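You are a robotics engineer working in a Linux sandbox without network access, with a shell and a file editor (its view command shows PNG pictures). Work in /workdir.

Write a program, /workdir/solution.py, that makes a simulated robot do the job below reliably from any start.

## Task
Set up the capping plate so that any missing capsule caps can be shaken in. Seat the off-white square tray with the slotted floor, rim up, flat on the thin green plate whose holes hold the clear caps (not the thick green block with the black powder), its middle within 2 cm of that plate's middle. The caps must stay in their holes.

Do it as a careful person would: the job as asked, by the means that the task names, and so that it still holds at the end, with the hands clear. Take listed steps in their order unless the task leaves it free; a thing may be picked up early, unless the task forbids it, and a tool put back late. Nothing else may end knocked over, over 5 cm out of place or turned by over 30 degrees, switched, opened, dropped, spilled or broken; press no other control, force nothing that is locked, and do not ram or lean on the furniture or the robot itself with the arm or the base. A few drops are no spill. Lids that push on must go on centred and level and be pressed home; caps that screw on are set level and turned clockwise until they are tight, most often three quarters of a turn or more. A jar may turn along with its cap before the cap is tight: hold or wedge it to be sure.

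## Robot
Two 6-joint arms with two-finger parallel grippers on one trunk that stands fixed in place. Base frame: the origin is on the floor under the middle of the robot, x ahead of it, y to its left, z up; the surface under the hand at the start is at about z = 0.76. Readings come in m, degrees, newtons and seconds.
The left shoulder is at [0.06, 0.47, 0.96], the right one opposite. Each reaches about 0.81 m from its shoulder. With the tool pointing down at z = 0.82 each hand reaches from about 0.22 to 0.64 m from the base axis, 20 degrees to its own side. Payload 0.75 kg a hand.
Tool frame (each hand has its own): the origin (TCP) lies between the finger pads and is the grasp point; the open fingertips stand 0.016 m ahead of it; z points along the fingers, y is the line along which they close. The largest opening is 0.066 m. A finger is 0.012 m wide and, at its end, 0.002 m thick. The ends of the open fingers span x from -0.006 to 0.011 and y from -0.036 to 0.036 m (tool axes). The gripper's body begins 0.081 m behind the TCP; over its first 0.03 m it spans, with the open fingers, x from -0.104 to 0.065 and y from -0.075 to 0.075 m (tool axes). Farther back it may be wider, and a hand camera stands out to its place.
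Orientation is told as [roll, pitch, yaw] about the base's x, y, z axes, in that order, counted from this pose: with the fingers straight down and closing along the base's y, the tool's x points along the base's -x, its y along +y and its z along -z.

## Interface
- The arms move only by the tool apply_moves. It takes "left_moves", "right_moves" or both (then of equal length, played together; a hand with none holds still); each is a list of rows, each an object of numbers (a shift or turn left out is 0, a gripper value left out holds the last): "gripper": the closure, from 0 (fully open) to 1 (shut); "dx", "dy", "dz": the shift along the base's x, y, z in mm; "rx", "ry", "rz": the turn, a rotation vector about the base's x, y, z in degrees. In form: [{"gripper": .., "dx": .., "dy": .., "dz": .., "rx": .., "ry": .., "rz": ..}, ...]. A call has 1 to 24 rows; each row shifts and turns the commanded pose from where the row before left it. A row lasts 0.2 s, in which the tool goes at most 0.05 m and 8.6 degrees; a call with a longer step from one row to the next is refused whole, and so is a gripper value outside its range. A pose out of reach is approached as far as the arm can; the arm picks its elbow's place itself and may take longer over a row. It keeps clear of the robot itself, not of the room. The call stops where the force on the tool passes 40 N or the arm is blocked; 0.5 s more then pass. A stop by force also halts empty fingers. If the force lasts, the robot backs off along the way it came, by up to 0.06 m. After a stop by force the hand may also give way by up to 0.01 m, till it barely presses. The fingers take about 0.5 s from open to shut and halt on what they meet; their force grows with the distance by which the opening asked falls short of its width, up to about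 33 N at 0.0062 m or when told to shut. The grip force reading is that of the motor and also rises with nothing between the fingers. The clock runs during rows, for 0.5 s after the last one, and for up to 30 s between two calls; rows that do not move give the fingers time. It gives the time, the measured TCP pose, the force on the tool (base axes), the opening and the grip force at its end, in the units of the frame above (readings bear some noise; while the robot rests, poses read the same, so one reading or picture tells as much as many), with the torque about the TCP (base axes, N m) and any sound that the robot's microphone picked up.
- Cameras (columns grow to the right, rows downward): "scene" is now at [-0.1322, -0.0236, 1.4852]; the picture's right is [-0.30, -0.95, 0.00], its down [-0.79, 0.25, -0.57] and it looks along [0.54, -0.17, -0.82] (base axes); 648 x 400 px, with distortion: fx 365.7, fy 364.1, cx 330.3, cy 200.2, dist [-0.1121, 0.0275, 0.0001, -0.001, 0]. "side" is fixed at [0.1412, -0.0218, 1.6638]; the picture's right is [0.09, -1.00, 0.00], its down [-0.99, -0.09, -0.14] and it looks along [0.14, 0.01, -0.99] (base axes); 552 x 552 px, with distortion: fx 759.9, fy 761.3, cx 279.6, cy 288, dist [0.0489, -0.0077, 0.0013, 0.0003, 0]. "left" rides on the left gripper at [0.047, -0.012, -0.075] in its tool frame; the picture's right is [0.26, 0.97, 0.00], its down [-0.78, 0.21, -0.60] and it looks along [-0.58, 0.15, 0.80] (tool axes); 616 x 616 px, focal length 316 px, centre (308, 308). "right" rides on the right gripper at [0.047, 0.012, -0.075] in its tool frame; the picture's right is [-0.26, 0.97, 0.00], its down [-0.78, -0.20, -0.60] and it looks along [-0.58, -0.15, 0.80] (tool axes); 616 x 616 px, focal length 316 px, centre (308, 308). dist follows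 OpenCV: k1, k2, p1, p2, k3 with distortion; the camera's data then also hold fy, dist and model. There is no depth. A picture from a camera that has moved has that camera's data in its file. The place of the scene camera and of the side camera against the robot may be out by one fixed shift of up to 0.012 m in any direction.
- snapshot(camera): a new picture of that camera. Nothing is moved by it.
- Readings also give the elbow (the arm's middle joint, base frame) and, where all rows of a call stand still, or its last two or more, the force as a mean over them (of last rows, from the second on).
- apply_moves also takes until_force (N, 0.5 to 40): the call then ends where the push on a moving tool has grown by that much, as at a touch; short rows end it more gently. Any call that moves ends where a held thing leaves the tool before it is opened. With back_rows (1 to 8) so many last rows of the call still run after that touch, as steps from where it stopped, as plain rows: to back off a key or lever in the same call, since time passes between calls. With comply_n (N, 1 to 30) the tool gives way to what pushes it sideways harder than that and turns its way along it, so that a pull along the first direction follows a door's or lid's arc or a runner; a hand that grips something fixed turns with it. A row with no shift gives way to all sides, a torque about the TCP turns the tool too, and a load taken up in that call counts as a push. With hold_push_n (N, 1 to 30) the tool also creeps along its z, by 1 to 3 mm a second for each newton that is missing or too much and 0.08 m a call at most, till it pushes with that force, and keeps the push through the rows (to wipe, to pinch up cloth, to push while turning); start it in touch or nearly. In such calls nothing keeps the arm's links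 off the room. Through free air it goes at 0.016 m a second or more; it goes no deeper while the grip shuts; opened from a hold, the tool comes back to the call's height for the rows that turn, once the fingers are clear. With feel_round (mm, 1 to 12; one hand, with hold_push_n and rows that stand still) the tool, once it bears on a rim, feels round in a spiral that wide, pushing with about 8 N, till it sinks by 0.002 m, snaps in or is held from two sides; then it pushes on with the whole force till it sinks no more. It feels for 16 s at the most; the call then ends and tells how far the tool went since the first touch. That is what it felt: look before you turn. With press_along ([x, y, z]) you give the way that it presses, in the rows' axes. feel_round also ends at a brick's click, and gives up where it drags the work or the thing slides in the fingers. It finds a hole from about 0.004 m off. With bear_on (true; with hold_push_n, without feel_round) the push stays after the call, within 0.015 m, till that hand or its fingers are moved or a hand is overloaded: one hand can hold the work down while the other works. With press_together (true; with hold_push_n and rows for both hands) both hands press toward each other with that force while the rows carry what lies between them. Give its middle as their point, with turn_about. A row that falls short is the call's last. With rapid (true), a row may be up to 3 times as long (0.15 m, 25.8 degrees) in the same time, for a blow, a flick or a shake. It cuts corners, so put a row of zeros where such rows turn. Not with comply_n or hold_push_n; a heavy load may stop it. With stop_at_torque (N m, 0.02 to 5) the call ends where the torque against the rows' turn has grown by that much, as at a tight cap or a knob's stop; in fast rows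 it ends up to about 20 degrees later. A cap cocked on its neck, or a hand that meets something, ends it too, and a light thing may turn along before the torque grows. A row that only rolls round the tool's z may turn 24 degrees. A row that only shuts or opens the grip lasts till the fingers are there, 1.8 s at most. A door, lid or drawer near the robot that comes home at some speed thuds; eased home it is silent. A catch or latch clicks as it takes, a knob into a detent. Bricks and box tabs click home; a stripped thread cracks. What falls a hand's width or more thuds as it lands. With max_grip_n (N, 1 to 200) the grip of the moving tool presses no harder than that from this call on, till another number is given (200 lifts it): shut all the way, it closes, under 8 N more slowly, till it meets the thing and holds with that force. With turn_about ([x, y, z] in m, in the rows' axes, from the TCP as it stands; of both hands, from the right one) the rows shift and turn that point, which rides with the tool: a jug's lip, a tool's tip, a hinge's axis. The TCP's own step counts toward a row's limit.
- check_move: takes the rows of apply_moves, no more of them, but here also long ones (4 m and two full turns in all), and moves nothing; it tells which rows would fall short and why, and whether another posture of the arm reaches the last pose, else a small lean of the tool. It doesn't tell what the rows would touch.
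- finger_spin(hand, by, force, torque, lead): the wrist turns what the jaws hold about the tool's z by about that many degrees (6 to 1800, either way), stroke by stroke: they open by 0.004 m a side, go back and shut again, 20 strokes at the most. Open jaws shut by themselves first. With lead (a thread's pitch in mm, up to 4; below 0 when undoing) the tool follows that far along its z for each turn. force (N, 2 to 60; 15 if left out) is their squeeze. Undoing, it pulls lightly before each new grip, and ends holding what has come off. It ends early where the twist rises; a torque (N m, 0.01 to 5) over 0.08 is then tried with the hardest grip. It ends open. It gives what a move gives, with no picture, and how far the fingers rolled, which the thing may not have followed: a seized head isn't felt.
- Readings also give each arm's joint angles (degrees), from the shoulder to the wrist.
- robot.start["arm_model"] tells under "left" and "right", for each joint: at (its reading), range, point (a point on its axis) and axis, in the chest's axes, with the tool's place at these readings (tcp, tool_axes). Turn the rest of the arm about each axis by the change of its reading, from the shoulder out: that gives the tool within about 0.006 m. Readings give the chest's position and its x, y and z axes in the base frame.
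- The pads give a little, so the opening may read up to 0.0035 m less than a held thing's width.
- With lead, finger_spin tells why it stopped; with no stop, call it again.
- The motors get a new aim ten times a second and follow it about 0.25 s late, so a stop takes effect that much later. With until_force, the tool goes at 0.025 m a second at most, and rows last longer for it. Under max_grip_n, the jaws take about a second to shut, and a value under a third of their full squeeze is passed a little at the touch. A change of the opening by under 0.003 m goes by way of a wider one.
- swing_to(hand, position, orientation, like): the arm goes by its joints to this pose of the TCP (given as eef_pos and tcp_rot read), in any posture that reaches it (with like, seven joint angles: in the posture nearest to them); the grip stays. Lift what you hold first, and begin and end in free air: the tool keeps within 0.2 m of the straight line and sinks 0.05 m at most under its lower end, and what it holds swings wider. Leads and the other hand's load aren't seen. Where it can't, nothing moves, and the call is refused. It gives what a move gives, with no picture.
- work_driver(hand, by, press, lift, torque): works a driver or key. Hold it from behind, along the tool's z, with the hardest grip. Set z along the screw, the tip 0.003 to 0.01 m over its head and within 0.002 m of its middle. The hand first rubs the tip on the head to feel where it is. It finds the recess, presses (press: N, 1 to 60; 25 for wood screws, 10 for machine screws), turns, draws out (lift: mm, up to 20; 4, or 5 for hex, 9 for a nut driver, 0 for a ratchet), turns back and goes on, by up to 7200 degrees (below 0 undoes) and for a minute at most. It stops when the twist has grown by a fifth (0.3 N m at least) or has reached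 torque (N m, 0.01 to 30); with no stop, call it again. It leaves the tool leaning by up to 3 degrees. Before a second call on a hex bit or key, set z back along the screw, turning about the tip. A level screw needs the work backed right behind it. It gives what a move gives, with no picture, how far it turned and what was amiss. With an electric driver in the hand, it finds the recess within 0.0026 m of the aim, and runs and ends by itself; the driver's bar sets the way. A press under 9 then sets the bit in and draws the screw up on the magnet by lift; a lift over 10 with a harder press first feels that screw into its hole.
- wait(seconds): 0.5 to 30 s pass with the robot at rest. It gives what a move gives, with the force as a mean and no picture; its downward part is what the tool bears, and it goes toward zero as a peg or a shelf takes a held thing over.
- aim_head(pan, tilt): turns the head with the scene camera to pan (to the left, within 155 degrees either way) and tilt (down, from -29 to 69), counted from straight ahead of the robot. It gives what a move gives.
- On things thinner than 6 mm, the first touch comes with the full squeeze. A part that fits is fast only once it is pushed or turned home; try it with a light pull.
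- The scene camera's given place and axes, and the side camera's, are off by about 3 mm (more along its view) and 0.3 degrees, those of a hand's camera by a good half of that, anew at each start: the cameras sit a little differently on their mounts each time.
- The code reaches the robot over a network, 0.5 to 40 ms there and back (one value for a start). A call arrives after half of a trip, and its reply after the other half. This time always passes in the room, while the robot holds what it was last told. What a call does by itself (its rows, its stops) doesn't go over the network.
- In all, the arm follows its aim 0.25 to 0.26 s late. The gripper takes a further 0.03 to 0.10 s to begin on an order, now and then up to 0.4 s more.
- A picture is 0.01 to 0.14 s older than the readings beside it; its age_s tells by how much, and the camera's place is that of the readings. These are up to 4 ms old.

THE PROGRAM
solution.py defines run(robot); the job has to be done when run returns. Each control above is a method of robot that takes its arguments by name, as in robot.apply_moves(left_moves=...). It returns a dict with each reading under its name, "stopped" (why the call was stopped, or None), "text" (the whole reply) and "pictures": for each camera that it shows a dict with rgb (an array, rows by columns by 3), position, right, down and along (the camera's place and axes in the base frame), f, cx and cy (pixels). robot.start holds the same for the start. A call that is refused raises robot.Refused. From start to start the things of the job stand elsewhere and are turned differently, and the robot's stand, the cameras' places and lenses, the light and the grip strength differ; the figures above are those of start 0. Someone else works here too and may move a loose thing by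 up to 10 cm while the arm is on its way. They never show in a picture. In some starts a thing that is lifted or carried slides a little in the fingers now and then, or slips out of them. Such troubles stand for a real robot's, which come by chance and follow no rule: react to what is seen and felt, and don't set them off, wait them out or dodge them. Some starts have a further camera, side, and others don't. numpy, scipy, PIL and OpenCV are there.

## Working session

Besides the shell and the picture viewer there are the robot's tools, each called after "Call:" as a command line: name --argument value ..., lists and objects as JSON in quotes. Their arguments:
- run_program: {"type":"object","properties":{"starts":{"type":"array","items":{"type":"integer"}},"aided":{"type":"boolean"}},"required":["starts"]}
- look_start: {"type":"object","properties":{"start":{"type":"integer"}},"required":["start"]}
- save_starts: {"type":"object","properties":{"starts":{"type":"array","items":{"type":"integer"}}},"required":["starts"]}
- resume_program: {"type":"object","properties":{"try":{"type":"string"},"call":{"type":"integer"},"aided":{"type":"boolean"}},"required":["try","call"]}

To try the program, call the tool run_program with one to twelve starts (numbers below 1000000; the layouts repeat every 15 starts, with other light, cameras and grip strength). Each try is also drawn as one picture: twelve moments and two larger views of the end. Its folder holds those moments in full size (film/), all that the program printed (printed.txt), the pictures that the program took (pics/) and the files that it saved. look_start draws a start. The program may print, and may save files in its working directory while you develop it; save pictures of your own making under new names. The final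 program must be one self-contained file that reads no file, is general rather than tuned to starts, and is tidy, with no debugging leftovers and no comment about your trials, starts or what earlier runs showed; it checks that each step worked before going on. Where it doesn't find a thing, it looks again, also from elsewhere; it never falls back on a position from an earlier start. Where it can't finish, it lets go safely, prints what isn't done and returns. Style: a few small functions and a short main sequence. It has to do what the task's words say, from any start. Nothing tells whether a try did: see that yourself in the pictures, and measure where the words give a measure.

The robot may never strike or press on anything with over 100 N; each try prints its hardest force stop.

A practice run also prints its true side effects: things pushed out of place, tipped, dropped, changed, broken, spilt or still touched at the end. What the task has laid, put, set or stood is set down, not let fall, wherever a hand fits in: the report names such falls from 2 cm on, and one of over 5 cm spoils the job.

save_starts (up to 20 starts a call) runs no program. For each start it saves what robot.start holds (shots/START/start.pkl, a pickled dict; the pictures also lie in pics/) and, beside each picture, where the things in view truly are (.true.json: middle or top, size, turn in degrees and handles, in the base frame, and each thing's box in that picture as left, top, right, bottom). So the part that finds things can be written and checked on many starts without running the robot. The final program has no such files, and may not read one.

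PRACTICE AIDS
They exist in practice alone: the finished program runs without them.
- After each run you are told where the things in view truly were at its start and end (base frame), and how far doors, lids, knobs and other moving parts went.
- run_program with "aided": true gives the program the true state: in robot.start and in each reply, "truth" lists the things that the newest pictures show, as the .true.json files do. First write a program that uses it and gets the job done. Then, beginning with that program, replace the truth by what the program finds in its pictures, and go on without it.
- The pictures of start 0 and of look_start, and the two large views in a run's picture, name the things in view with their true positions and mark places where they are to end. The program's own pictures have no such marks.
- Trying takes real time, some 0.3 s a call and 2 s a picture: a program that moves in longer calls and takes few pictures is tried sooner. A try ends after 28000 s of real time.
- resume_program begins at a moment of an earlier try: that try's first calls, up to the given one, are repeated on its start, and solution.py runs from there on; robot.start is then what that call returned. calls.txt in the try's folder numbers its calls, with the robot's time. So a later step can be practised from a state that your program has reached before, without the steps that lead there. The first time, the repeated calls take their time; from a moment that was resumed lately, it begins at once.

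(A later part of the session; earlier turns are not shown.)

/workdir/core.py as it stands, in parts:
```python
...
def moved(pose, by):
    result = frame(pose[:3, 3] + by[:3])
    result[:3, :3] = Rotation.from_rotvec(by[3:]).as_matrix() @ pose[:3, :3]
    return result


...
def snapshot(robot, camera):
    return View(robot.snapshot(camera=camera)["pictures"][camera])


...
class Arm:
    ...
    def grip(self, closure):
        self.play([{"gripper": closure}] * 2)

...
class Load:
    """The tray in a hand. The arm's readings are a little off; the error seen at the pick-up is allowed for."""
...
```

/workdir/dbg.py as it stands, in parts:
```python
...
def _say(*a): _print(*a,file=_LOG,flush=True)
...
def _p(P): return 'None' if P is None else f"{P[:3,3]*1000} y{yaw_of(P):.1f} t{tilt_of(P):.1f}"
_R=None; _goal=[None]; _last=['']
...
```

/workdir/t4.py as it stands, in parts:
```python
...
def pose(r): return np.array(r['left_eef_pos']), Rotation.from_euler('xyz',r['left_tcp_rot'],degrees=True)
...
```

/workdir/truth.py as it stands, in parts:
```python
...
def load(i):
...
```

```bash
cd /workdir && grep -v "step " runs/016_start112/log.txt | cut -c1-250 | head -130
```

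```text
[4 6.5] survey ('[396.5 196.  770.9] y-161.5 t0.6', '[445.4 -77.8 772. ] y-145.4 t0.0') | T [0.396, 0.197, 0.774] t0 rel [-48. 274. -12.] y-17 P[0.444, -0.077] c0
[7 10.9] tray[('tray', 69, 20)] [401.7 186.1 772. ] y19.5 t3.1 | T [0.396, 0.197, 0.774] t0 rel [-48. 274. -12.] y-17 P[0.444, -0.077] c0
[10 13.8] tray[('tray', 60, 12)] [400.5 188.4 770.9] y19.5 t3.7 | T [0.396, 0.197, 0.774] t0 rel [-48. 274. -12.] y-17 P[0.444, -0.077] c0
[12 15.2] tray[('tray', 59, 12)] [400.6 188.3 771.4] y19.5 t3.5 | T [0.396, 0.197, 0.774] t0 rel [-48. 274. -12.] y-17 P[0.444, -0.077] c0
[16 20.7] pick_up ('left', 'lean', 0, 0.0021, array([ 0.9, -7.9, -2.7]), array([-1.4, -3.7,  1. ])) | T [0.397, 0.193, 0.774] t0 rel [-47. 270. -12.] y-17 P[0.444, -0.077] c0
[17 20.7] LOOK picked w0.0021 F32.7 exp [397.2 196.3 770.8] y18.5 t0.6 | true-exp [-0.2 -3.3 -0.8] t0 | seen-exp [ 1.5 -3.8 -0.9] [ 0.  -0.2 -0.2] t0.4 [(96, 24)]
[19 22.5] LOOK check w0.0021 F32.8 exp [398.2 195.8 802.7] y18.7 t0.6 | true-exp [ 0.8 -2.8 -1.7] t1 | seen-exp [ 1.8 -3.5 -2.6] [ 1.  -0.1 -0.2] t1.2 [(97, 26)]
[20 22.5] LOOK check w0.0021 F32.8 exp [398.2 195.8 802.7] y18.7 t0.6 | true-exp [ 0.8 -2.8 -1.7] t1 | seen-exp [ 2.  -3.6 -2.1] [ 1.  -0.1 -0.3] t1.2 [(97, 28)]
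[20 22.5] carry [397.2 196.3 770. ] y18.5 t0.0 | T [0.399, 0.193, 0.805] t1 rel [-45. 270.  19.] y-17 P[0.444, -0.077] c0
[21 22.5] LOOK check w0.0021 F32.8 exp [398.2 195.8 802.7] y18.7 t0.6 | true-exp [ 0.8 -2.8 -1.7] t1 | seen-exp [ 1.8 -3.8 -1.4] [ 1.  -0.  -0.2] t1.3 [(96, 28)]
[23 24.9] LOOK check w0.0021 F33.3 exp [381.9 168.9 804.4] y21.5 t0.4 | true-exp [ 1.1 -1.9 -2.4] t1 | seen-exp [ 3.2 -2.  -2.9] [ 0.9 -0.2 -0.3] t0.7 [(93, 29)]
[25 26.5] LOOK check w0.0021 F32.7 exp [359.5 144.9 804. ] y24.5 t0.8 | true-exp [ 2.5 -0.9 -2. ] t2 | seen-exp [ 3.5 -1.7 -2.1] [ 1.1 -0.4 -0.3] t1.2 [(92, 20)]
[27 28.4] LOOK check w0.0021 F33.2 exp [343.7 115.9 805.4] y27.2 t1.0 | true-exp [ 2.3 -0.9 -1.4] t1 | seen-exp [ 4.8 -1.2 -2.8] [ 1.4 -0.9 -0.3] t0.8 [(88, 23)]
[29 29.9] LOOK check w0.0021 F33.3 exp [325.7  91.  806.7] y29.9 t1.4 | true-exp [ 3.3  0.  -0.7] t1 | seen-exp [ 5.3 -0.6 -1.4] [ 1.4 -1.1 -0.3] t0.5 [(83, 25)]
[29 29.9] carry [325.  90. 770.] y30.0 t0.0 | T [0.329, 0.091, 0.81] t1 rel [-115.  168.   24.] y-5 P[0.444, -0.077] c0
[34 37.1] set_down  | T [0.328, 0.09, 0.774] t0 rel [-116.  167.  -12.] y-5 P[0.444, -0.077] c0
[37 41.0] survey ('[329.1  89.3 770.3] y-150.3 t0.1', '[445.4 -77.8 772. ] y-145.6 t0.0') | T [0.328, 0.09, 0.774] t0 rel [-116.  167.  -12.] y-5 P[0.444, -0.077] c0
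[40 47.0] tray[('tray', 73, 8), ('plate', 22, 3)] [323.8 105.2 770.9] y-60.8 t2.2 | T [0.328, 0.09, 0.774] t0 rel [-116.  167.  -12.] y-5 P[0.444, -0.077] c0
[42 48.6] tray[('tray', 54, 9)] [322.2 103.7 771.2] y-60.4 t2.7 | T [0.328, 0.09, 0.774] t0 rel [-116.  167.  -12.] y-5 P[0.444, -0.077] c0
[49 57.6] pick_up ('right', 'lean', 0, 0.0022, array([-8.2, 13.9, -2.6]), array([ 1.3, -2.5, -0.1])) | T [0.33, 0.091, 0.774] t0 rel [-114.  168.  -12.] y-5 P[0.444, -0.077] c0
[50 57.6] LOOK picked w0.0022 F33.1 exp [329.3  89.3 770.1] y-60.3 t0.1 | true-exp [ 0.7  1.7 -0.1] t0 | unseen []
[53 60.3] LOOK check w0.0022 F32.9 exp [329.9  89.9 807.4] y-60.4 t0.4 | true-exp [ 0.1  1.1 -2.4] t1 | seen-exp [-8.9 -2.6 12.8] [-0.9  3.1 -0.3] t3.2 [(32, 12)]
[54 60.3] LOOK check w0.0022 F32.9 exp [329.9  89.9 807.4] y-60.4 t0.4 | true-exp [ 0.1  1.1 -2.4] t1 | seen-exp [-5.9 -2.  10. ] [-2.   2.3 -0.2] t2.8 [(31, 12)]
[54 60.3] carry [329.3  89.3 770. ] y-60.3 t0.0 | T [0.33, 0.091, 0.809] t1 rel [-114.  168.   23.] y-5 P[0.444, -0.077] c0
[55 60.3] LOOK check w0.0022 F32.9 exp [329.9  89.9 807.4] y-60.4 t0.4 | true-exp [ 0.1  1.1 -2.4] t1 | seen-exp [-14.   -4.5  22. ] [-1.8  3.8 -0.3] t4.1 [(30, 12)]
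[57 63.1] LOOK check w0.0022 F32.9 exp [343.9  59.3 809.9] y-48.6 t1.2 | true-exp [ 0.1  1.7 -2.9] t2 | seen-exp [-1.6  1.   2. ] [-1.3  1.7 -0.3] t3.0 [(48, 17)]
[59 65.2] LOOK check w0.0022 F32.7 exp [358.5  24.4 807.9] y-36.7 t1.4 | true-exp [ -0.5   2.6 -10.9] t7 | seen-exp [-1.2  2.1 -9.9] [-2.2  6.  -0.1] t7.5 [(66, 10)]
[61 67.2] LOOK check w0.0022 F32.9 exp [372.4  -5.7 806.8] y-24.9 t1.2 | true-exp [ -1.4   4.7 -11.8] t7 | seen-exp [  0.4   3.7 -12.6] [-3.   5.6 -0.1] t7.4 [(83, 23)]
[63 69.4] LOOK check w0.0022 F32.6 exp [386.4 -38.8 807.5] y-12.8 t1.0 | true-exp [ -1.4   5.8 -11.5] t7 | seen-exp [ -1.7   5.2 -10.2] [-3.5  4.9 -0.1] t7.0 [(91, 22)]
[65 71.4] LOOK check w0.002 F33.6 exp [402.2 -70.9 806. ] y-1.1 t1.2 | true-exp [ -2.2   7.9 -11. ] t6 | seen-exp [ -1.5   6.9 -10.3] [-3.7  3.9 -0.1] t6.5 [(99, 26)]
[67 73.4] LOOK check w0.0021 F32.4 exp [ 413.9 -104.2  806.1] y10.7 t1.3 | true-exp [ -1.9   9.2 -10.1] t6 | seen-exp [-2.5  8.8 -9. ] [-3.9  3.  -0.2] t6.3 [(100, 30)]
[69 75.5] LOOK check w0.0021 F33.0 exp [ 429.5 -137.2  804. ] y22.6 t1.6 | true-exp [-3.5 11.2 -9. ] t5 | seen-exp [-3.2 10.8 -8.1] [-3.7  1.9 -0.4] t5.7 [(100, 23)]
[71 77.5] LOOK check w0.0021 F32.5 exp [ 444.9 -167.1  804. ] y34.4 t1.7 | true-exp [ -3.9  13.1 -10. ] t5 | seen-exp [-3.1 11.8 -9.8] [-3.9  0.5 -0.4] t5.5 [(100, 24)]
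[71 77.5] carry [ 445.4 -167.8  772. ] y34.4 t0.0 | T [0.441, -0.154, 0.798] t5 rel [ -2. -61.  12.] y1 P[0.443, -0.093] c4
[75 85.2] plate[('tray', 82, 5), ('plate', 37, 23)] [ 447.7 -112.1  781.6] y34.0 t3.0 | T [0.442, -0.155, 0.798] t5 rel [ -1. -62.  12.] y1 P[0.443, -0.093] c5
[76 85.2] LOOK check w0.0021 F32.8 exp [ 444.9 -167.1  804. ] y34.4 t1.7 | true-exp [ -2.9  12.1 -10. ] t5 | seen-exp [-2.5 11.4 -9.8] [-3.5  0.6  0. ] t5.2 [(100, 24)]
[78 87.3] LOOK check w0.0021 F32.8 exp [ 447.7 -139.9  802.2] y34.5 t1.9 | true-exp [-3.7 12.9 -8.2] t5 | seen-exp [-3.3 11.2 -8.2] [-3.1  1.  -0.2] t5.0 [(100, 27)]
[80 88.9] LOOK check w0.0021 F32.9 exp [ 444.2 -107.7  803.3] y34.4 t1.7 | true-exp [-3.2 11.7 -9.3] t5 | seen-exp [-3.3 10.8 -8.6] [-3.6  0.6 -0.2] t5.3 [(100, 23)]
[82 90.5] LOOK check w0.0022 F33.3 exp [446.  -78.3 803.8] y34.5 t1.7 | true-exp [-3.  11.3 -9.8] t6 | seen-exp [-4.1  9.9 -7.8] [-4.3  0.3 -0.1] t6.0 [(100, 19)]
[82 90.5] carry [445.4 -77.8 772. ] y34.4 t0.0 | T [0.443, -0.067, 0.798] t6 rel [  6. -47.  12.] y-6 P[0.437, -0.02] c7
[83 90.5] tray[('tray', 100, 20)] OFF [-1.1 26.3 10.6] y1.5 t6.0 | T [0.443, -0.067, 0.798] t6 rel [  6. -47.  12.] y-6 P[0.437, -0.02] c7
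[85 92.7] LOOK check w0.002 F33.0 exp [ 448.2 -102.   810.5] y32.8 t4.9 | true-exp [ -3.2  12.  -11.5] t1 | seen-exp [-4.5 12.  -9.1] [-4.5  0.2  0.1] t0.4 [(100, 21)]
[86 92.7] tray[('tray', 100, 30)] OFF [ 0.8  4.5 17.4] y-0.1 t0.4 | T [0.445, -0.09, 0.804] t1 rel [  8. -71.  18.] y-7 P[0.437, -0.019] c8
[88 94.8] LOOK check w0.002 F32.9 exp [ 445.2 -105.9  801.1] y32.8 t4.8 | true-exp [ -3.2  12.9 -11.1] t0 | seen-exp [-4.  12.4 -8.9] [-4.6 -0.1 -0. ] t0.4 [(100, 25)]
[89 94.8] tray[('tray', 100, 31)] OFF [-2.4 -0.7  7.4] y-0.1 t0.2 | T [0.441, -0.094, 0.794] t0 rel [  4. -75.   8.] y-7 P[0.437, -0.019] c8
[91 96.7] LOOK check w0.002 F33.6 exp [ 446.  -105.6  801. ] y32.9 t4.8 | true-exp [ -3.   12.6 -11. ] t0 | seen-exp [-4.1 12.3 -9.1] [-4.7  0.   0. ] t0.2 [(100, 24)]
[92 96.7] tray[('tray', 100, 28), ('plate', 29, 2)] OFF [-0.   0.8  8.1] y-0.0 t0.2 | T [0.443, -0.093, 0.794] t0 rel [  6. -74.   8.] y-7 P[0.437, -0.019] c8
[94 98.6] LOOK check w0.002 F33.2 exp [ 449.4 -104.6  793.6] y32.9 t5.1 | true-exp [-4.4 12.6 -7.6] t2 | seen-exp [-3.8 12.5 -8. ] [-3.   1.2  0.3] t2.4 [(100, 24)]
[95 98.6] tray[('tray', 100, 31)] OFF [2.  1.9 3.2] y0.1 t2.3 | T [0.445, -0.092, 0.79] t2 rel [  8. -73.   4.] y-7 P[0.437, -0.019] c8
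[97 100.6] LOOK check w0.002 F33.1 exp [ 449.2 -105.6  799.3] y32.7 t4.0 | true-exp [ -3.2  12.6 -11.3] t2 | seen-exp [-4.1 11.7 -9.1] [-4.6  0.5 -0.2] t2.0 [(100, 24)]
[98 100.6] tray[('tray', 100, 25)] OFF [ 3.  -0.2  5.9] y-0.4 t2.2 | T [0.446, -0.094, 0.792] t2 rel [  9. -75.   6.] y-7 P[0.437, -0.019] c8
[100 102.5] LOOK check w0.002 F32.6 exp [ 443.1 -105.4  802.4] y33.3 t4.8 | true-exp [ -4.1  12.4 -10.4] t0 | seen-exp [-3.9 11.9 -9.8] [-4.9  0.6  0. ] t0.5 [(100, 23)]
[101 102.5] tray[('tray', 100, 31)] OFF [-3.8  0.7  9.5] y0.4 t0.5 | T [0.439, -0.093, 0.796] t0 rel [  2. -74.  10.] y-7 P[0.437, -0.019] c8
[103 104.4] LOOK check w0.002 F32.8 exp [ 446.3 -107.4  797.6] y32.8 t5.0 | true-exp [ -3.3  12.4 -10.6] t0 | seen-exp [ -4.3  12.1 -10.2] [-4.9  0.5  0.1] t0.1 [(100, 25)]
[104 104.4] tray[('tray', 100, 30), ('tray', 33, 0)] OFF [ 0.5 -1.3  4.2] y-0.1 t0.2 | T [0.443, -0.094, 0.79] t0 rel [  6. -75.   4.] y-7 P[0.437, -0.019] c8
[106 106.2] LOOK check w0.002 F33.1 exp [ 446.3 -105.6  800.7] y32.9 t5.0 | true-exp [ -3.3  12.6 -10.7] t0 | seen-exp [-3.9 12.1 -9.8] [-4.9  0.4  0. ] t0.3 [(100, 25)]
[107 106.2] tray[('tray', 100, 27), ('tray', 72, 3)] OFF [-0.2  0.6  7.7] y-0.0 t0.3 | T [0.443, -0.093, 0.794] t0 rel [  6. -74.   8.] y-7 P[0.437, -0.019] c8
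[109 108.3] LOOK check w0.002 F32.8 exp [ 447.1 -105.   793.7] y33.0 t5.5 | true-exp [-4.1 13.  -8.7] t3 | seen-exp [-4.7 12.8 -6.9] [-3.5  1.6  0.2] t2.4 [(100, 25)]
[110 108.3] tray[('tray', 100, 31), ('plate', 21, 1)] OFF [-0.1  1.7  3.4] y0.2 t2.4 | T [0.443, -0.092, 0.789] t3 rel [  6. -73.   3.] y-7 P[0.437, -0.019] c8
[115 116.5] tray[('tray', 92, 13), ('plate', 32, 2)] OFF [ 1.8 -1.3  3.1] y0.0 t10.4 | T [0.445, -0.095, 0.789] t11 rel [  8. -76.   3.] y-7 P[0.437, -0.019] c8
[115 116.5] seat (0, 'OFF [ 1.8 -1.3  3.1] y0.0 t10.4') | T [0.445, -0.095, 0.789] t11 rel [  8. -76.   3.] y-7 P[0.437, -0.019] c8
PRINT [115 116.5] seat (0, 'OFF [ 1.8 -1.3  3.1] y0.0 t10.4') | T [0.445, -0.095, 0.789] t11 rel [  8. -76.   3.] y-7 P[0.437, -0.019] c8
[118 123.0] survey ('[445.2 -95.1 784.5] y-146.9 t10.7', '[445.4 -77.8 772. ] y-145.6 t0.0') | T [0.445, -0.095, 0.789] t11 rel [  8. -76.   3.] y-7 P[0.437, -0.019] c9
[121 128.2] tray[('tray', 58, 4)] [443.8 -91.4 784.2] y33.0 t8.3 | T [0.445, -0.095, 0.789] t11 rel [  8. -76.   3.] y-7 P[0.437, -0.019] c9
[123 129.8] tray[('tray', 56, 9)] [443.2 -92.2 781.8] y32.6 t9.0 | T [0.445, -0.095, 0.789] t11 rel [  8. -76.   3.] y-7 P[0.437, -0.019] c10
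[127 135.5] pick_up ('right', 'lean', 0, 0.0023, array([-14.9,   4.5,   2.1]), array([-0.1, -3. , -0.5])) | T [0.447, -0.097, 0.789] t11 rel [ 10. -78.   3.] y-7 P[0.437, -0.019] c10
[128 135.5] LOOK picked w0.0023 F33.3 exp [457.  -97.1 782. ] y33.1 t10.7 | true-exp [-10.    0.1   3. ] t11 | seen-exp [-10.5   0.3   2.8] [ 0.6 -0.3 -0.2] t11.0 [(100, 32)]
[130 137.7] LOOK check w0.0023 F32.5 exp [458.6 -96.3 820.7] y33.2 t10.6 | true-exp [-9.6  0.3  1.3] t10 | seen-exp [-9.8  0.3  0.8] [-0.2 -0.7 -0.5] t10.0 [(99, 24)]
[132 139.8] LOOK check w0.0023 F33.0 exp [457.9 -97.5 807.1] y33.8 t0.5 | true-exp [-9.9 -0.5 -0.1] t2 | seen-exp [-9.6 -1.4  0.9] [-0.9 -0.9 -0.9] t1.7 [(100, 23)]
[132 139.8] carry [457.  -97.1 770. ] y33.1 t0.0 | T [0.448, -0.098, 0.811] t2 rel [ 11. -79.  25.] y-7 P[0.437, -0.019] c9
[133 139.8] LOOK check w0.0023 F33.0 exp [457.9 -97.5 807.1] y33.8 t0.5 | true-exp [-9.9 -0.5 -0.1] t2 | seen-exp [-9.7 -1.5  0.8] [-0.9 -1.1 -0.9] t1.8 [(100, 23)]
[135 141.8] LOOK check w0.0023 F32.8 exp [ 451.8 -132.   809.2] y33.8 t0.4 | true-exp [-9.8 -0.  -0.2] t2 | seen-exp [-10.   -0.6   1.2] [-0.7 -1.  -0.9] t1.6 [(100, 26)]
   STOP 137 stopped in row 3 (right hand): the held thing left the tool; the commanded pose is now the measured one
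PRINT STOP 137 stopped in row 3 (right hand): the held thing left the tool; the commanded pose is now the measured 
PRINT Looking again: the right hand was stopped: stopped in row 3 (right hand): the held thing left the tool; the commanded pose is now the measured one
[143 153.2] survey ('[ 438.5 -156.8  779. ] y-144.0 t7.4', '[438.9 -19.6 772. ] y-139.4 t0.0') | T [0.438, -0.156, 0.783] t7 rel [   1. -137.   -3.] y-4 P[0.437, -0.019] c8
[146 158.6] tray[('tray', 63, 8)] [ 438.1 -154.1  778.6] y36.0 t5.5 | T [0.438, -0.156, 0.783] t7 rel [   1. -137.   -3.] y-4 P[0.437, -0.019] c8
[148 160.4] tray[('tray', 54, 9)] [ 436.3 -154.8  776.9] y35.8 t5.9 | T [0.438, -0.156, 0.783] t7 rel [   1. -137.   -3.] y-4 P[0.437, -0.019] c8
[152 166.1] pick_up ('right', 'lean', 0, 0.0021, array([-10.4,   3.8,  -0.2]), array([-0.3, -3.2, -0.2])) | T [0.438, -0.157, 0.783] t7 rel [   1. -138.   -3.] y-4 P[0.437, -0.019] c8
[153 166.1] LOOK picked w0.0021 F32.9 exp [ 445.7 -158.8  779.8] y36.0 t7.4 | true-exp [-7.7  1.8 -0.8] t7 | seen-exp [-7.   1.9 -1. ] [ 0.1 -0.2  0.1] t7.3 [(100, 18)]
[155 168.0] LOOK check w0.0021 F33.1 exp [ 447.2 -157.   816.9] y36.1 t7.2 | true-exp [-7.2  2.  -1.9] t6 | seen-exp [-7.2  1.9 -1. ] [-0.4 -0.3  0. ] t6.7 [(100, 23)]
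[157 169.8] LOOK check w0.0021 F33.3 exp [ 448.5 -158.5  807.2] y35.8 t0.1 | true-exp [-6.5  0.5 -3.2] t1 | seen-exp [-6.9  0.5 -1.4] [-0.9 -0.4 -0.4] t1.0 [(100, 28), (76, 8)]
[157 169.8] carry [ 445.7 -158.8  770. ] y36.0 t0.0 | T [0.442, -0.158, 0.808] t1 rel [   5. -139.   22.] y-5 P[0.437, -0.019] c8
[158 169.8] LOOK check w0.0021 F33.3 exp [ 448.5 -158.5  807.2] y35.8 t0.1 | true-exp [-7.5  0.5 -2.2] t1 | seen-exp [-6.5 -0.  -2. ] [-1.2 -0.5 -0.3] t1.3 [(100, 28)]
[160 172.6] LOOK check w0.0021 F33.0 exp [ 446.2 -150.5  807.7] y19.1 t0.8 | true-exp [-6.2 -0.5 -2.7] t2 | seen-exp [-6.  -0.7 -1.4] [-1.2 -0.1 -0.5] t2.0 [(99, 23)]
[162 175.0] LOOK check w0.0021 F32.7 exp [ 445.1 -138.8  807.4] y1.5 t0.8 | true-exp [-6.1 -1.2 -2.4] t2 | seen-exp [-4.8 -2.5 -2.6] [-1.4 -0.  -0.6] t2.2 [(99, 24)]
[164 177.5] LOOK check w0.0021 F32.8 exp [ 443.7 -129.9  807.4] y-15.4 t0.8 | true-exp [-5.7 -3.1 -2.4] t2 | seen-exp [-5.  -3.9 -1.4] [-1.2  0.6 -0.4] t1.7 [(93, 23)]
[166 179.9] LOOK check w0.0021 F33.6 exp [ 441.9 -119.5  806. ] y-32.5 t0.3 | true-exp [-4.9 -4.5 -2. ] t2 | seen-exp [-5.  -5.7 -1.7] [-1.3  0.6 -0.5] t1.6 [(86, 15)]
[169 183.4] LOOK check w0.0021 F32.6 exp [ 439.3 -109.5  807.7] y-49.8 t0.8 | true-exp [-6.3 -5.5 -1.7] t0 | seen-exp [-5.  -6.5 -1.6] [-1.   0.3 -0.4] t0.3 [(70, 10)]
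[169 183.4] carry [ 438.9 -109.6  772. ] y-49.4 t0.0 | T [0.433, -0.115, 0.81] t0 rel [ -4. -96.  24.] y0 P[0.437, -0.019] c8
[174 192.4] plate[('tray', 69, 8), ('plate', 68, 27)] [446.2 -35.1 779.5] y-48.0 t3.1 | T [0.436, -0.114, 0.814] t0 rel [ -1. -95.  28.] y0 P[0.437, -0.019] c8
[175 192.4] LOOK check w0.0021 F33.3 exp [ 439.3 -109.5  807.7] y-49.8 t0.8 | true-exp [-3.3 -4.5  2.3] t0 | seen-exp [-3.  -5.   3.1] [-0.8  0.  -0.5] t0.1 [(70, 16)]
[177 194.3] LOOK check w0.0021 F32.4 exp [437.9 -79.  805.6] y-49.4 t0.6 | true-exp [-4.9 -6.  -1.6] t1 | seen-exp [-5.6 -7.4 -0.1] [-1.1  0.3 -0.5] t0.8 [(65, 12)]
[179 196.2] LOOK check w0.0021 F33.3 exp [437.9 -49.8 805.7] y-49.6 t1.1 | true-exp [-4.9 -6.2 -0.7] t0 | seen-exp [-5.8 -7.3  1. ] [-1.3  0.3 -0.5] t0.2 [(61, 9)]
[181 197.7] LOOK check w0.0021 F33.0 exp [440.5 -19.7 806.9] y-49.5 t1.3 | true-exp [-5.5 -6.3 -0.9] t0 | seen-exp [-4.6 -7.8 -0.7] [-1.6  0.2 -0.5] t0.4 [(60, 13)]
[181 197.7] carry [438.9 -19.6 772. ] y-49.4 t0.0 | T [0.435, -0.026, 0.81] t0 rel [-2. -7. 24.] y0 P[0.437, -0.019] c8
[182 197.7] tray[('tray', 100, 29)] OFF [-2.2 -6.1 23.4] y-0.3 t0.3 | T [0.436, -0.026, 0.81] t0 rel [-1. -7. 24.] y0 P[0.437, -0.019] c6
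[184 199.4] LOOK check w0.0021 F32.8 exp [442.8 -12.9 802. ] y-49.3 t1.4 | true-exp [-4.8 -7.1 -1. ] t0 | seen-exp [-4.  -7.7 -1.1] [-1.3  0.4 -0.4] t0.5 [(59, 13)]
[185 199.4] tray[('tray', 100, 36)] OFF [ 0.5  0.2 18.1] y-0.0 t0.1 | T [0.438, -0.02, 0.805] t0 rel [ 1. -1. 19.] y0 P[0.437, -0.019] c6
[187 201.3] LOOK check w0.0021 F32.8 exp [442.7 -10.9 794.1] y-49.1 t1.7 | true-exp [-4.7 -7.1 -1.1] t0 | seen-exp [-6.  -7.3  0.9] [-1.2  0.5 -0.4] t0.6 [(61, 10)]
[188 201.3] tray[('tray', 100, 36)] OFF [0.  1.7 8.6] y0.1 t0.1 | T [0.437, -0.018, 0.796] t0 rel [ 0.  1. 10.] y0 P[0.437, -0.019] c6
[190 203.1] LOOK check w0.0021 F33.3 exp [442.2 -10.8 794.1] y-49.2 t1.8 | true-exp [-5.2 -6.2 -1.1] t0 | seen-exp [-5.3 -7.2 -0.1] [-1.2  0.3 -0.4] t0.7 [(59, 8)]
[191 203.1] tray[('tray', 100, 36)] OFF [-0.3  1.9  9.8] y-0.0 t0.4 | T [0.437, -0.017, 0.797] t0 rel [ 0.  2. 11.] y0 P[0.437, -0.019] c6
[193 204.9] LOOK check w0.0021 F33.2 exp [442.2 -12.9 790.1] y-49.3 t1.3 | true-exp [-5.2 -7.1 -1.1] t0 | seen-exp [-3.2 -7.1 -2. ] [-1.2  0.2 -0.2] t0.3 [(61, 10)]
[194 204.9] tray[('tray', 100, 36)] OFF [-0.  -0.6  5.9] y-0.0 t0.2 | T [0.437, -0.02, 0.793] t0 rel [ 0. -1.  7.] y0 P[0.437, -0.019] c6
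[196 206.5] LOOK check w0.0021 F33.0 exp [442.6 -11.9 784.8] y-49.3 t1.6 | true-exp [-4.6 -6.1 -0.8] t1 | seen-exp [-4.6 -7.   0.2] [-0.8 -0.  -0.3] t0.8 [(64, 10)]
[197 206.5] tray[('tray', 100, 35)] OFF [0.7 0.8 1.4] y-0.1 t0.6 | T [0.438, -0.018, 0.789] t1 rel [1. 1. 3.] y0 P[0.437, -0.019] c8
[202 214.5] tray[('tray', 100, 37)] OFF [ 0.6 -0.   0.9] y0.2 t0.8 | T [0.438, -0.019, 0.787] t1 rel [1. 0. 1.] y1 P[0.437, -0.019] c6
[202 214.5] seat (2, 'OFF [ 0.6 -0.   0.9] y0.2 t0.8') | T [0.438, -0.019, 0.787] t1 rel [1. 0. 1.] y1 P[0.437, -0.019] c6
PRINT [202 214.5] seat (2, 'OFF [ 0.6 -0.   0.9] y0.2 t0.8') | T [0.438, -0.019, 0.787] t1 rel [1. 0. 1.] y1 P[0.437, -0.019] c6
[206 222.2] survey ('[437.6 -19.7 784.4] y-139.5 t0.8', '[438.9 -19.6 772. ] y-139.4 t0.0') | T [0.438, -0.019, 0.787] t1 rel [1. 0. 1.] y1 P[0.437, -0.019] c6
[206 222.2] green_around 0.0 | T [0.438, -0.019, 0.787] t1 rel [1. 0. 1.] y1 P[0.437, -0.019] c6
PRINT The tray is seated on the capping plate.
END 206 222.2 | T [0.438, -0.019, 0.787] t1 rel [1. 0. 1.] y1 P[0.437, -0.019] c6
```

```bash
cd /workdir && grep -v "step " runs/016_start111/log.txt | cut -c1-230 | head -80; echo; grep "LOOK" runs/016_start107/log.txt | cut -c1-230
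```

```text
[4 6.0] survey ('[373.7  92.8 773.5] y-174.9 t0.3', '[ 376.4 -146.9  772. ] y-158.1 t0.0') | T [0.372, 0.09, 0.774] t0 rel [  0. 239. -12.] y-17 P[0.372, -0.149] c0
[7 11.2] tray[('tray', 74, 18)] [371.8  93.2 763.7] y10.0 t2.8 | T [0.372, 0.09, 0.774] t0 rel [  0. 239. -12.] y-17 P[0.372, -0.149] c0
[9 13.0] tray[('tray', 54, 9)] [370.5  91.4 762.1] y10.0 t3.1 | T [0.372, 0.09, 0.774] t0 rel [  0. 239. -12.] y-17 P[0.372, -0.149] c0
[13 18.6] pick_up ('right', 'lean', -10, 0.0024, array([-0.3, -0.7, -6.4]), array([-1.1, -2.6,  4.9])) | T [0.372, 0.087, 0.774] t0 rel [  0. 236. -12.] y-17 P[0.372, -0.149] c0
[14 18.6] LOOK picked w0.0024 F24.9 exp [376.1  93.3 770.4] y5.1 t0.3 | true-exp [-4.1 -6.3 -0.4] t0 | seen-exp [-2.2 -3.7  2.8] [0.5 0.2 0.1] t0.3 [(82, 22)]
[16 20.4] LOOK check w0.0024 F25.1 exp [377.3  95.9 803.9] y5.2 t0.3 | true-exp [-4.3 -6.9 -0.9] t1 | seen-exp [-1.5 -3.4  0.7] [-0.6 -0.2  0.2] t0.9 [(84, 19)]
[17 20.4] LOOK check w0.0024 F25.1 exp [377.3  95.9 803.9] y5.2 t0.3 | true-exp [-4.3 -6.9 -0.9] t1 | seen-exp [-1.6 -3.4  1.2] [-0.6 -0.3  0.2] t0.9 [(86, 22)]
[17 20.4] carry [376.1  93.3 770. ] y5.1 t0.0 | T [0.373, 0.089, 0.807] t1 rel [  1. 238.  21.] y-16 P[0.372, -0.149] c0
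[18 20.4] LOOK check w0.0024 F25.1 exp [377.3  95.9 803.9] y5.2 t0.3 | true-exp [-4.3 -6.9 -0.9] t1 | seen-exp [-1.9 -3.4  1.8] [-0.7 -0.2  0.2] t1.0 [(86, 24)]
[20 22.6] LOOK check w0.0024 F25.3 exp [376.6  60.4 809. ] y6.9 t0.2 | true-exp [-3.6 -6.4 -1. ] t1 | seen-exp [-1.7 -3.3  1.7] [-0.8 -0.3 -0. ] t0.9 [(89, 25)]
[22 24.4] LOOK check w0.0024 F25.0 exp [376.7  22.2 808.5] y9.0 t0.4 | true-exp [-2.7 -6.2 -1.5] t1 | seen-exp [-2.  -3.6  2.3] [-0.9 -0.4 -0.3] t1.0 [(91, 24)]
   STOP 24 stopped in row 3 (right hand): the held thing left the tool; the commanded pose is now the measured one
PRINT STOP 24 stopped in row 3 (right hand): the held thing left the tool; the commanded pose is now the measured 
PRINT Looking again: the right hand was stopped: stopped in row 3 (right hand): the held thing left the tool; the commanded pose is now the measured one
[30 35.3] survey ('[378.3  -0.6 780.3] y-172.7 t6.4', '[ 376.3 -146.9  772. ] y-158.0 t0.0') | T [0.376, -0.003, 0.782] t6 rel [  4. 146.  -4.] y-15 P[0.372, -0.149] c0
[33 40.2] tray[('tray', 74, 18), ('plate', 25, 0)] [375.7  -3.8 769.3] y12.2 t8.1 | T [0.376, -0.003, 0.782] t6 rel [  4. 146.  -4.] y-15 P[0.372, -0.149] c0
[35 42.3] tray[('tray', 51, 7), ('plate', 55, 8)] [375.3  -4.4 769.6] y12.4 t8.0 | T [0.376, -0.003, 0.782] t6 rel [  4. 146.  -4.] y-15 P[0.372, -0.149] c0
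[39 47.8] pick_up ('right', 'lean', 0, 0.0024, array([-5.1, -2.2, -7.2]), array([-1. , -2. ,  5.1])) | T [0.377, -0.005, 0.782] t6 rel [  5. 144.  -4.] y-14 P[0.372, -0.149] c3
[40 47.8] LOOK picked w0.0024 F24.9 exp [385.6  -0.6 778.5] y7.3 t6.4 | true-exp [-8.6 -4.4 -0.5] t6 | seen-exp [-4.9 -1.7 -0.7] [ 0.4 -0.6  0.3] t6.1 [(93, 27)]
[42 49.5] LOOK check w0.0024 F25.0 exp [386.7   0.3 799.1] y6.9 t6.4 | true-exp [-9.7 -4.3 -1.1] t7 | seen-exp [-5.9 -1.8 -0. ] [-0.4 -0.5  0.5] t6.9 [(93, 20)]
[44 51.2] LOOK check w0.0024 F25.0 exp [387.4   0.2 809.2] y7.2 t0.4 | true-exp [-8.4 -5.2 -0.2] t0 | seen-exp [-7.2 -1.9  3.1] [-0.8  0.1  0.4] t0.6 [(95, 27)]
[44 51.2] carry [385.6  -0.6 770. ] y7.3 t0.0 | T [0.379, -0.005, 0.813] t0 rel [  7. 144.  27.] y-14 P[0.372, -0.149] c4
[45 51.2] LOOK check w0.0024 F25.0 exp [387.4   0.2 809.2] y7.2 t0.4 | true-exp [-8.4 -5.2 -1.2] t0 | seen-exp [-6.4 -1.9  1.5] [-0.6 -0.   0.3] t0.5 [(95, 22)]
   STOP 47 stopped in row 3 (right hand): the held thing left the tool; the commanded pose is now the measured one
PRINT STOP 47 stopped in row 3 (right hand): the held thing left the tool; the commanded pose is now the measured 
PRINT Looking again: the right hand was stopped: stopped in row 3 (right hand): the held thing left the tool; the commanded pose is now the measured one
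[53 62.8] survey ('[378.8 -24.7 781.3] y-170.1 t6.9', '[ 376.3 -146.7  772. ] y-158.0 t0.0') | T [0.377, -0.027, 0.783] t7 rel [  5. 122.  -3.] y-12 P[0.372, -0.149] c3
[56 67.6] tray[('plate', 31, 9), ('tray', 74, 18)] [375.4 -28.3 770.6] y14.8 t8.9 | T [0.377, -0.027, 0.783] t7 rel [  5. 122.  -3.] y-12 P[0.372, -0.149] c6
[58 69.5] tray[('tray', 54, 6), ('plate', 45, 7)] [375.7 -28.8 771.2] y14.9 t9.0 | T [0.377, -0.027, 0.783] t7 rel [  5. 122.  -3.] y-12 P[0.372, -0.149] c25
[62 75.0] pick_up ('right', 'lean', 0, 0.0023, array([-6. , -1.5, -5.5]), array([-1.6, -1.8,  5. ])) | T [0.377, -0.03, 0.783] t7 rel [  5. 119.  -3.] y-12 P[0.372, -0.149] c18
[63 75.0] LOOK picked w0.0023 F25.2 exp [386.9 -25.1 779.1] y9.9 t6.9 | true-exp [-9.9 -4.9 -0.1] t7 | seen-exp [-8.3 -2.1  3.1] [-0.1  0.1  0.1] t6.9 [(93, 21)]
[65 76.7] LOOK check w0.0023 F25.3 exp [388.9 -23.3 797.9] y9.9 t6.9 | true-exp [-9.9 -4.7 -0.9] t8 | seen-exp [-8.2 -2.5  1.3] [-1.2 -0.3  0.2] t8.1 [(93, 18)]
[67 78.5] LOOK check w0.0023 F25.5 exp [388.1 -23.4 809.2] y9.3 t0.2 | true-exp [-10.1  -4.6  -0.2] t1 | seen-exp [-6.8 -2.1  1.2] [-1.1  0.1  0.2] t1.3 [(98, 30)]
[67 78.5] carry [386.9 -25.1 770. ] y9.9 t0.0 | T [0.378, -0.028, 0.813] t1 rel [  6. 121.  27.] y-12 P[0.372, -0.149] c4
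[68 78.5] LOOK check w0.0023 F25.5 exp [388.1 -23.4 809.2] y9.3 t0.2 | true-exp [-10.1  -4.6  -0.2] t1 | seen-exp [-7.  -2.1  1.2] [-1.   0.2  0.2] t1.2 [(99, 30)]
[70 80.5] LOOK check w0.0023 F25.5 exp [386.9 -57.8 811.3] y11.5 t0.3 | true-exp [-8.9 -5.2 -1.3] t1 | seen-exp [-7.5 -1.9  1.8] [-1.1  0.2  0.1] t0.8 [(98, 25), (45, 12)]
[72 82.3] LOOK check w0.0023 F25.0 exp [382.4 -93.6 810.2] y13.7 t0.9 | true-exp [-9.4 -4.4 -1.2] t2 | seen-exp [-8.1 -1.4  2.9] [-1.2  0.1 -0.1] t1.6 [(100, 33)]
[74 84.1] LOOK check w0.0023 F24.7 exp [ 383.1 -129.2  810.7] y15.6 t0.4 | true-exp [-9.1 -4.8 -1.7] t1 | seen-exp [-8.1 -1.4  3. ] [-1.3 -0.2 -0.2] t1.0 [(99, 31)]
[76 85.7] LOOK check w0.0023 F24.9 exp [ 380.4 -164.5  807.7] y17.7 t0.4 | true-exp [-8.4 -4.5 -1.7] t1 | seen-exp [-7.9 -1.3  2.5] [-1.3 -0.4 -0.2] t1.5 [(98, 30)]
[78 87.3] LOOK check w0.0023 F25.1 exp [ 377.7 -201.3  808.1] y20.1 t1.2 | true-exp [-7.7 -4.7 -2.1] t2 | seen-exp [-7.6 -1.   2.5] [-1.2 -0.7 -0.2] t1.7 [(99, 27)]
[80 88.9] LOOK check w0.0023 F24.3 exp [ 376.4 -236.8  808.3] y22.1 t0.5 | true-exp [-7.4 -4.2 -2.3] t1 | seen-exp [-7.1 -0.8  2.1] [-0.9 -0.9 -0.3] t1.0 [(100, 25)]
[80 88.9] carry [ 376.3 -236.7  772. ] y22.0 t0.0 | T [0.369, -0.241, 0.81] t1 rel [ -3. -92.  24.] y0 P[0.372, -0.149] c3
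[85 97.3] plate[('tray', 64, 3), ('plate', 58, 16)] [ 378.2 -154.6  771.6] y25.4 t0.6 | T [0.368, -0.242, 0.811] t1 rel [ -4. -93.  25.] y0 P[0.372, -0.149] c3
[86 97.3] LOOK check w0.0023 F24.4 exp [ 376.4 -236.8  808.3] y22.1 t0.5 | true-exp [-8.4 -5.2 -1.3] t1 | seen-exp [-8.  -1.8  2.5] [-1.2 -1.  -0.4] t1.3 [(100, 26)]
[89 100.3] LOOK check w0.0023 F25.6 exp [ 376.4 -206.1  808.3] y22.3 t0.2 | true-exp [-7.4 -4.9 -2.3] t1 | seen-exp [-7.2 -1.5  2. ] [-1.2 -0.8 -0.4] t1.5 [(99, 25)]
[91 102.0] LOOK check w0.0023 F24.9 exp [ 375.4 -178.7  804.4] y21.9 t0.6 | true-exp [-8.4 -4.3 -1.4] t1 | seen-exp [-7.7 -1.5  2.7] [-1.2 -0.7 -0.3] t1.6 [(98, 28)]
[93 103.6] LOOK check w0.0023 F25.5 exp [ 377.6 -146.8  804.7] y22.0 t0.7 | true-exp [-8.6 -4.2 -1.7] t1 | seen-exp [-7.5 -2.   2.4] [-1.3 -0.5 -0.3] t1.7 [(99, 30)]
[93 103.6] carry [ 376.3 -146.7  772. ] y22.0 t0.0 | T [0.369, -0.151, 0.807] t1 rel [-3. -2. 21.] y0 P[0.372, -0.149] c3
[94 103.6] tray[('tray', 100, 34)] OFF [-2.7 -2.  17.1] y-0.2 t1.8 | T [0.369, -0.151, 0.804] t2 rel [-3. -2. 18.] y0 P[0.372, -0.149] c3
[96 105.4] LOOK check w0.0023 F25.1 exp [ 381.3 -143.1  797.8] y21.9 t1.3 | true-exp [-8.3 -4.9 -4.8] t0 | seen-exp [-7.4 -1.9 -0.9] [-1.3 -0.2 -0.2] t0.1 [(100, 23)]
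[97 105.4] tray[('tray', 100, 31)] OFF [ 1.   1.1 10.1] y-0.2 t0.1 | T [0.373, -0.148, 0.797] t0 rel [ 1.  1. 11.] y0 P[0.372, -0.149] c3
[99 107.1] LOOK check w0.0023 F24.7 exp [ 380.5 -143.9  795.5] y22.3 t1.4 | true-exp [-8.5 -5.1 -4.5] t0 | seen-exp [-7.6 -1.8 -0.7] [-1.4 -0.1 -0.3] t0.2 [(99, 26)]
[100 107.1] tray[('tray', 100, 32)] OFF [0.1 0.5 8.2] y0.3 t0.2 | T [0.372, -0.149, 0.795] t0 rel [0. 0. 9.] y0 P[0.372, -0.149] c3
[102 109.1] LOOK check w0.0023 F25.2 exp [ 381.3 -144.1  789.4] y22.2 t1.7 | true-exp [-8.3 -4.9 -3.4] t1 | seen-exp [-7.7 -1.8  0.6] [-0.4  0.4 -0. ] t1.3 [(99, 23)]
[103 109.1] tray[('tray', 100, 33)] OFF [0.9 0.1 3.5] y0.4 t1.4 | T [0.373, -0.149, 0.79] t2 rel [1. 0. 4.] y0 P[0.372, -0.149] c6
[108 116.7] tray[('tray', 100, 38)] OFF [-0.6  0.4  0.5] y-0.4 t0.6 | T [0.372, -0.149, 0.787] t1 rel [0. 0. 1.] y0 P[0.372, -0.149] c7
[108 116.7] seat (2, 'OFF [-0.6  0.4  0.5] y-0.4 t0.6') | T [0.372, -0.149, 0.787] t1 rel [0. 0. 1.] y0 P[0.372, -0.149] c7
PRINT [108 116.7] seat (2, 'OFF [-0.6  0.4  0.5] y-0.4 t0.6') | T [0.372, -0.149, 0.787] t1 rel [0. 0. 1.] y0 P[0.372, -0.149] c7
[112 124.0] survey ('[ 373.  -145.4  786.7] y-158.6 t0.5', '[ 376.3 -146.7  772. ] y-158.0 t0.0') | T [0.372, -0.149, 0.787] t1 rel [0. 0. 1.] y0 P[0.372, -0.149] c11
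[112 124.0] green_around 0.0 | T [0.372, -0.149, 0.787] t1 rel [0. 0. 1.] y0 P[0.372, -0.149] c11
PRINT The tray is seated on the capping plate.
END 112 124.0 | T [0.372, -0.149, 0.787] t1 rel [0. 0. 1.] y0 P[0.372, -0.149] c11

[15 19.2] LOOK picked w0.0022 F32.7 exp [472.9 181.9 770.7] y37.8 t0.5 | true-exp [-0.9 -1.9 -0.7] t0 | seen-exp [-1.5 -3.8  3.9] [ 0.1  0.2 -0.1] t0.5 [(87, 29)]
[17 21.0] LOOK check w0.0022 F33.4 exp [474.  181.9 803.9] y37.7 t0.6 | true-exp [-1.  -1.9 -1.9] t1 | seen-exp [-1.6 -3.9  2.6] [ 0.2  0.4 -0.3] t0.8 [(89, 19)]
[18 21.0] LOOK check w0.0022 F33.4 exp [474.  181.9 803.9] y37.7 t0.6 | true-exp [-1.  -1.9 -0.9] t1 | seen-exp [-1.8 -3.9  2.9] [ 0.2  0.4 -0.4] t0.8 [(90, 19)]
[19 21.0] LOOK check w0.0022 F33.4 exp [474.  181.9 803.9] y37.7 t0.6 | true-exp [-1.  -1.9 -0.9] t1 | seen-exp [-1.7 -4.   3.1] [ 0.3  0.4 -0.4] t0.8 [(89, 19)]
[21 23.3] LOOK check w0.0022 F33.2 exp [466.2 148.5 804.3] y28.4 t0.5 | true-exp [-1.2 -1.5 -9.3] t2 | seen-exp [-2.2 -3.  -5.1] [ 1.4  1.4 -0.3] t1.9 [(92, 20)]
[23 25.2] LOOK check w0.0022 F32.9 exp [459.2 114.8 805.3] y19.0 t0.6 | true-exp [ -1.2  -0.8 -10.3] t2 | seen-exp [-2.6 -2.4 -5.1] [ 2.1  1.2 -0.3] t2.3 [(95, 19)]
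[25 27.2] LOOK check w0.0022 F32.6 exp [452.5  79.6 803.4] y9.3 t0.5 | true-exp [ -1.5   1.4 -16.4] t5 | seen-exp [ -2.9  -0.7 -11.4] [ 5.3  1.5 -0.4] t5.2 [(97, 21)]
[27 29.1] LOOK check w0.0022 F33.4 exp [445.5  42.6 805. ] y0.2 t0.3 | true-exp [ -1.5   1.4 -16. ] t6 | seen-exp [ -2.9  -0.  -11.5] [ 5.9  0.8 -0.3] t5.7 [(98, 26)]
[45 53.0] LOOK picked w0.0024 F32.7 exp [447.8  38.3 770.3] y-0.6 t0.3 | true-exp [-1.8  5.7 -0.3] t0 | seen-exp [-4.6  3.1  7. ] [0.2 0.4 0. ] t0.5 [(87, 24)]
[47 54.9] LOOK check w0.0024 F33.3 exp [447.9  38.  805.3] y-0.4 t0.5 | true-exp [-1.9  5.  -0.3] t0 | seen-exp [-2.6  3.3  4.5] [0.3 0.  0. ] t0.6 [(91, 15)]
[48 54.9] LOOK check w0.0024 F33.3 exp [447.9  38.  805.3] y-0.4 t0.5 | true-exp [-1.9  5.   0.7] t0 | seen-exp [-1.5  3.4  3.9] [ 0.6 -0.1 -0. ] t0.6 [(89, 17)]
[49 54.9] LOOK check w0.0024 F33.3 exp [447.9  38.  805.3] y-0.4 t0.5 | true-exp [-1.9  6.   0.7] t0 | seen-exp [-1.6  3.4  4.6] [ 0.5 -0.  -0.1] t0.6 [(91, 15)]
[52 58.4] LOOK check w0.002 F32.8 exp [441.6   1.9 807. ] y-0.5 t0.3 | true-exp [ -1.6   5.1 -10. ] t3 | seen-exp [-3.3  2.4 -4. ] [-2.7  1.3 -0.3] t3.2 [(97, 24)]
[54 60.2] LOOK check w0.002 F33.3 exp [436.7 -31.8 808. ] y-0.5 t0.3 | true-exp [ -1.7   4.8 -10. ] t3 | seen-exp [-3.5  2.8 -3.9] [-2.6  1.3 -0.4] t3.1 [(98, 26)]
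[56 62.1] LOOK check w0.002 F33.2 exp [426.8 -69.2 806.8] y-0.5 t0.3 | true-exp [-1.8  5.2 -9.8] t3 | seen-exp [-3.2  2.8 -4.5] [-2.4  1.1 -0.4] t3.0 [(95, 17)]
[58 63.8] LOOK check w0.002 F32.6 exp [ 425.1 -103.6  808.1] y-0.8 t0.6 | true-exp [ -2.1   4.6 -10.1] t3 | seen-exp [-4.4  2.8 -3.7] [-3.   1.  -0.6] t3.7 [(99, 19), (99, 21)]
[60 65.7] LOOK check w0.002 F32.9 exp [ 416.3 -139.1  809.5] y-0.7 t0.2 | true-exp [ -1.3   5.1 -10.5] t3 | seen-exp [-4.2  3.1 -3.9] [-2.8  1.  -0.5] t3.1 [(97, 23)]
[62 67.3] LOOK check w0.002 F32.9 exp [ 410.3 -176.4  807.2] y-0.5 t0.3 | true-exp [ -1.3   5.4 -11.2] t3 | seen-exp [-4.5  3.1 -3.7] [-3.1  0.9 -0.6] t3.5 [(98, 19)]
[64 69.0] LOOK check w0.002 F32.9 exp [ 403.6 -209.9  806.2] y-0.9 t0.9 | true-exp [ -1.6   4.9 -11.2] t4 | seen-exp [-3.8  3.1 -4.7] [-3.1  0.9 -0.8] t4.1 [(99, 21)]
[66 70.8] LOOK check w0.002 F32.7 exp [ 398.  -246.4  807.1] y-0.8 t0.7 | true-exp [ -2.    5.4 -11.1] t3 | seen-exp [-4.3  3.3 -4.8] [-3.2  1.  -0.7] t3.9 [(99, 22)]
[71 78.8] LOOK check w0.002 F32.8 exp [ 398.  -246.4  807.1] y-0.8 t0.7 | true-exp [ -3.    4.4 -10.1] t4 | seen-exp [-5.2  2.4 -3.9] [-3.2  0.9 -0.8] t3.9 [(98, 21)]
[73 80.6] LOOK check w0.002 F33.2 exp [ 396.6 -219.5  805. ] y-0.9 t0.5 | true-exp [ -1.6   5.5 -11. ] t4 | seen-exp [-4.1  2.5 -4.6] [-3.4  1.  -0.6] t4.1 [(98, 26)]
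[75 82.3] LOOK check w0.002 F32.7 exp [ 397.8 -185.   805.6] y-0.8 t0.6 | true-exp [ -1.8   5.  -10.6] t4 | seen-exp [-4.2  2.3 -4.3] [-3.3  1.  -0.7] t4.1 [(98, 22)]
[77 84.0] LOOK check w0.002 F32.8 exp [ 399.2 -158.2  805.4] y-0.6 t0.9 | true-exp [ -1.2   5.2 -11.4] t4 | seen-exp [-4.1  2.3 -4.1] [-3.4  1.1 -0.8] t4.3 [(98, 22)]
[80 86.3] LOOK check w0.002 F32.6 exp [ 397.7 -155.5  801.9] y-0.5 t4.6 | true-exp [ -1.7   5.5 -10.9] t1 | seen-exp [-3.9  3.6 -4.4] [-3.4  1.  -0.5] t1.0 [(98, 25)]
[83 88.1] LOOK check w0.002 F32.9 exp [ 395.4 -158.6  801.6] y-0.2 t4.2 | true-exp [ -1.4   5.6 -11.6] t1 | seen-exp [-3.7  3.6 -5.3] [-3.3  0.9 -0.4] t0.9 [(98, 22)]
[86 90.0] LOOK check w0.002 F33.1 exp [ 397.5 -158.8  794.2] y-0.3 t4.3 | true-exp [-1.5  5.8 -8.2] t3 | seen-exp [-5.   4.2 -0.9] [-1.5  1.1 -0.4] t2.7 [(96, 25)]
```

```bash
cd /workdir && cat > exp_slide.py <<'EOF'

import pickle
_chk=Load.check; _pick=pick_up; _S=[]
def _look(load,tag):
    if _S and _S[-1]['t']==_R.t: return
    rep=_R.snapshot(camera='scene')
    T=[t for t in rep.get('truth') or [] if t['name']=='capsule shaker tray']
    own=_R.snapshot(camera=load.arm.side)['pictures'][load.arm.side]
    exp=moved(load.arm.pose,-load.error)@inv(load.grip)
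    s=f"[{_R.n} {_R.t}] LOOK {tag} w{load.arm.opening} exp {_p(exp)}"
    if T: s+=f" | true-exp {(np.array(T[0]['centre'])-[0,0,0.004]-exp[:3,3])*1000} t{T[0]['tilt']}"
    _say(s)
    _S.append(dict(t=_R.t,tag=tag,side=load.arm.side,own=own,scene=rep['pictures']['scene'],tool=load.arm.pose.copy(),grip=load.grip.copy(),exp=exp,truth=T,w=load.arm.opening))
    pickle.dump(_S[-1],open(f'look{len(_S):03d}.pkl','wb'))
def _c(self):
    _look(self,'check'); _chk(self)
Load.check=_c
def pick_up(*a):
    l=_pick(*a); _look(l,'picked'); return l
EOF
cat core.py dbg.py exp_slide.py > solution.py
```

```text
(no output)
```

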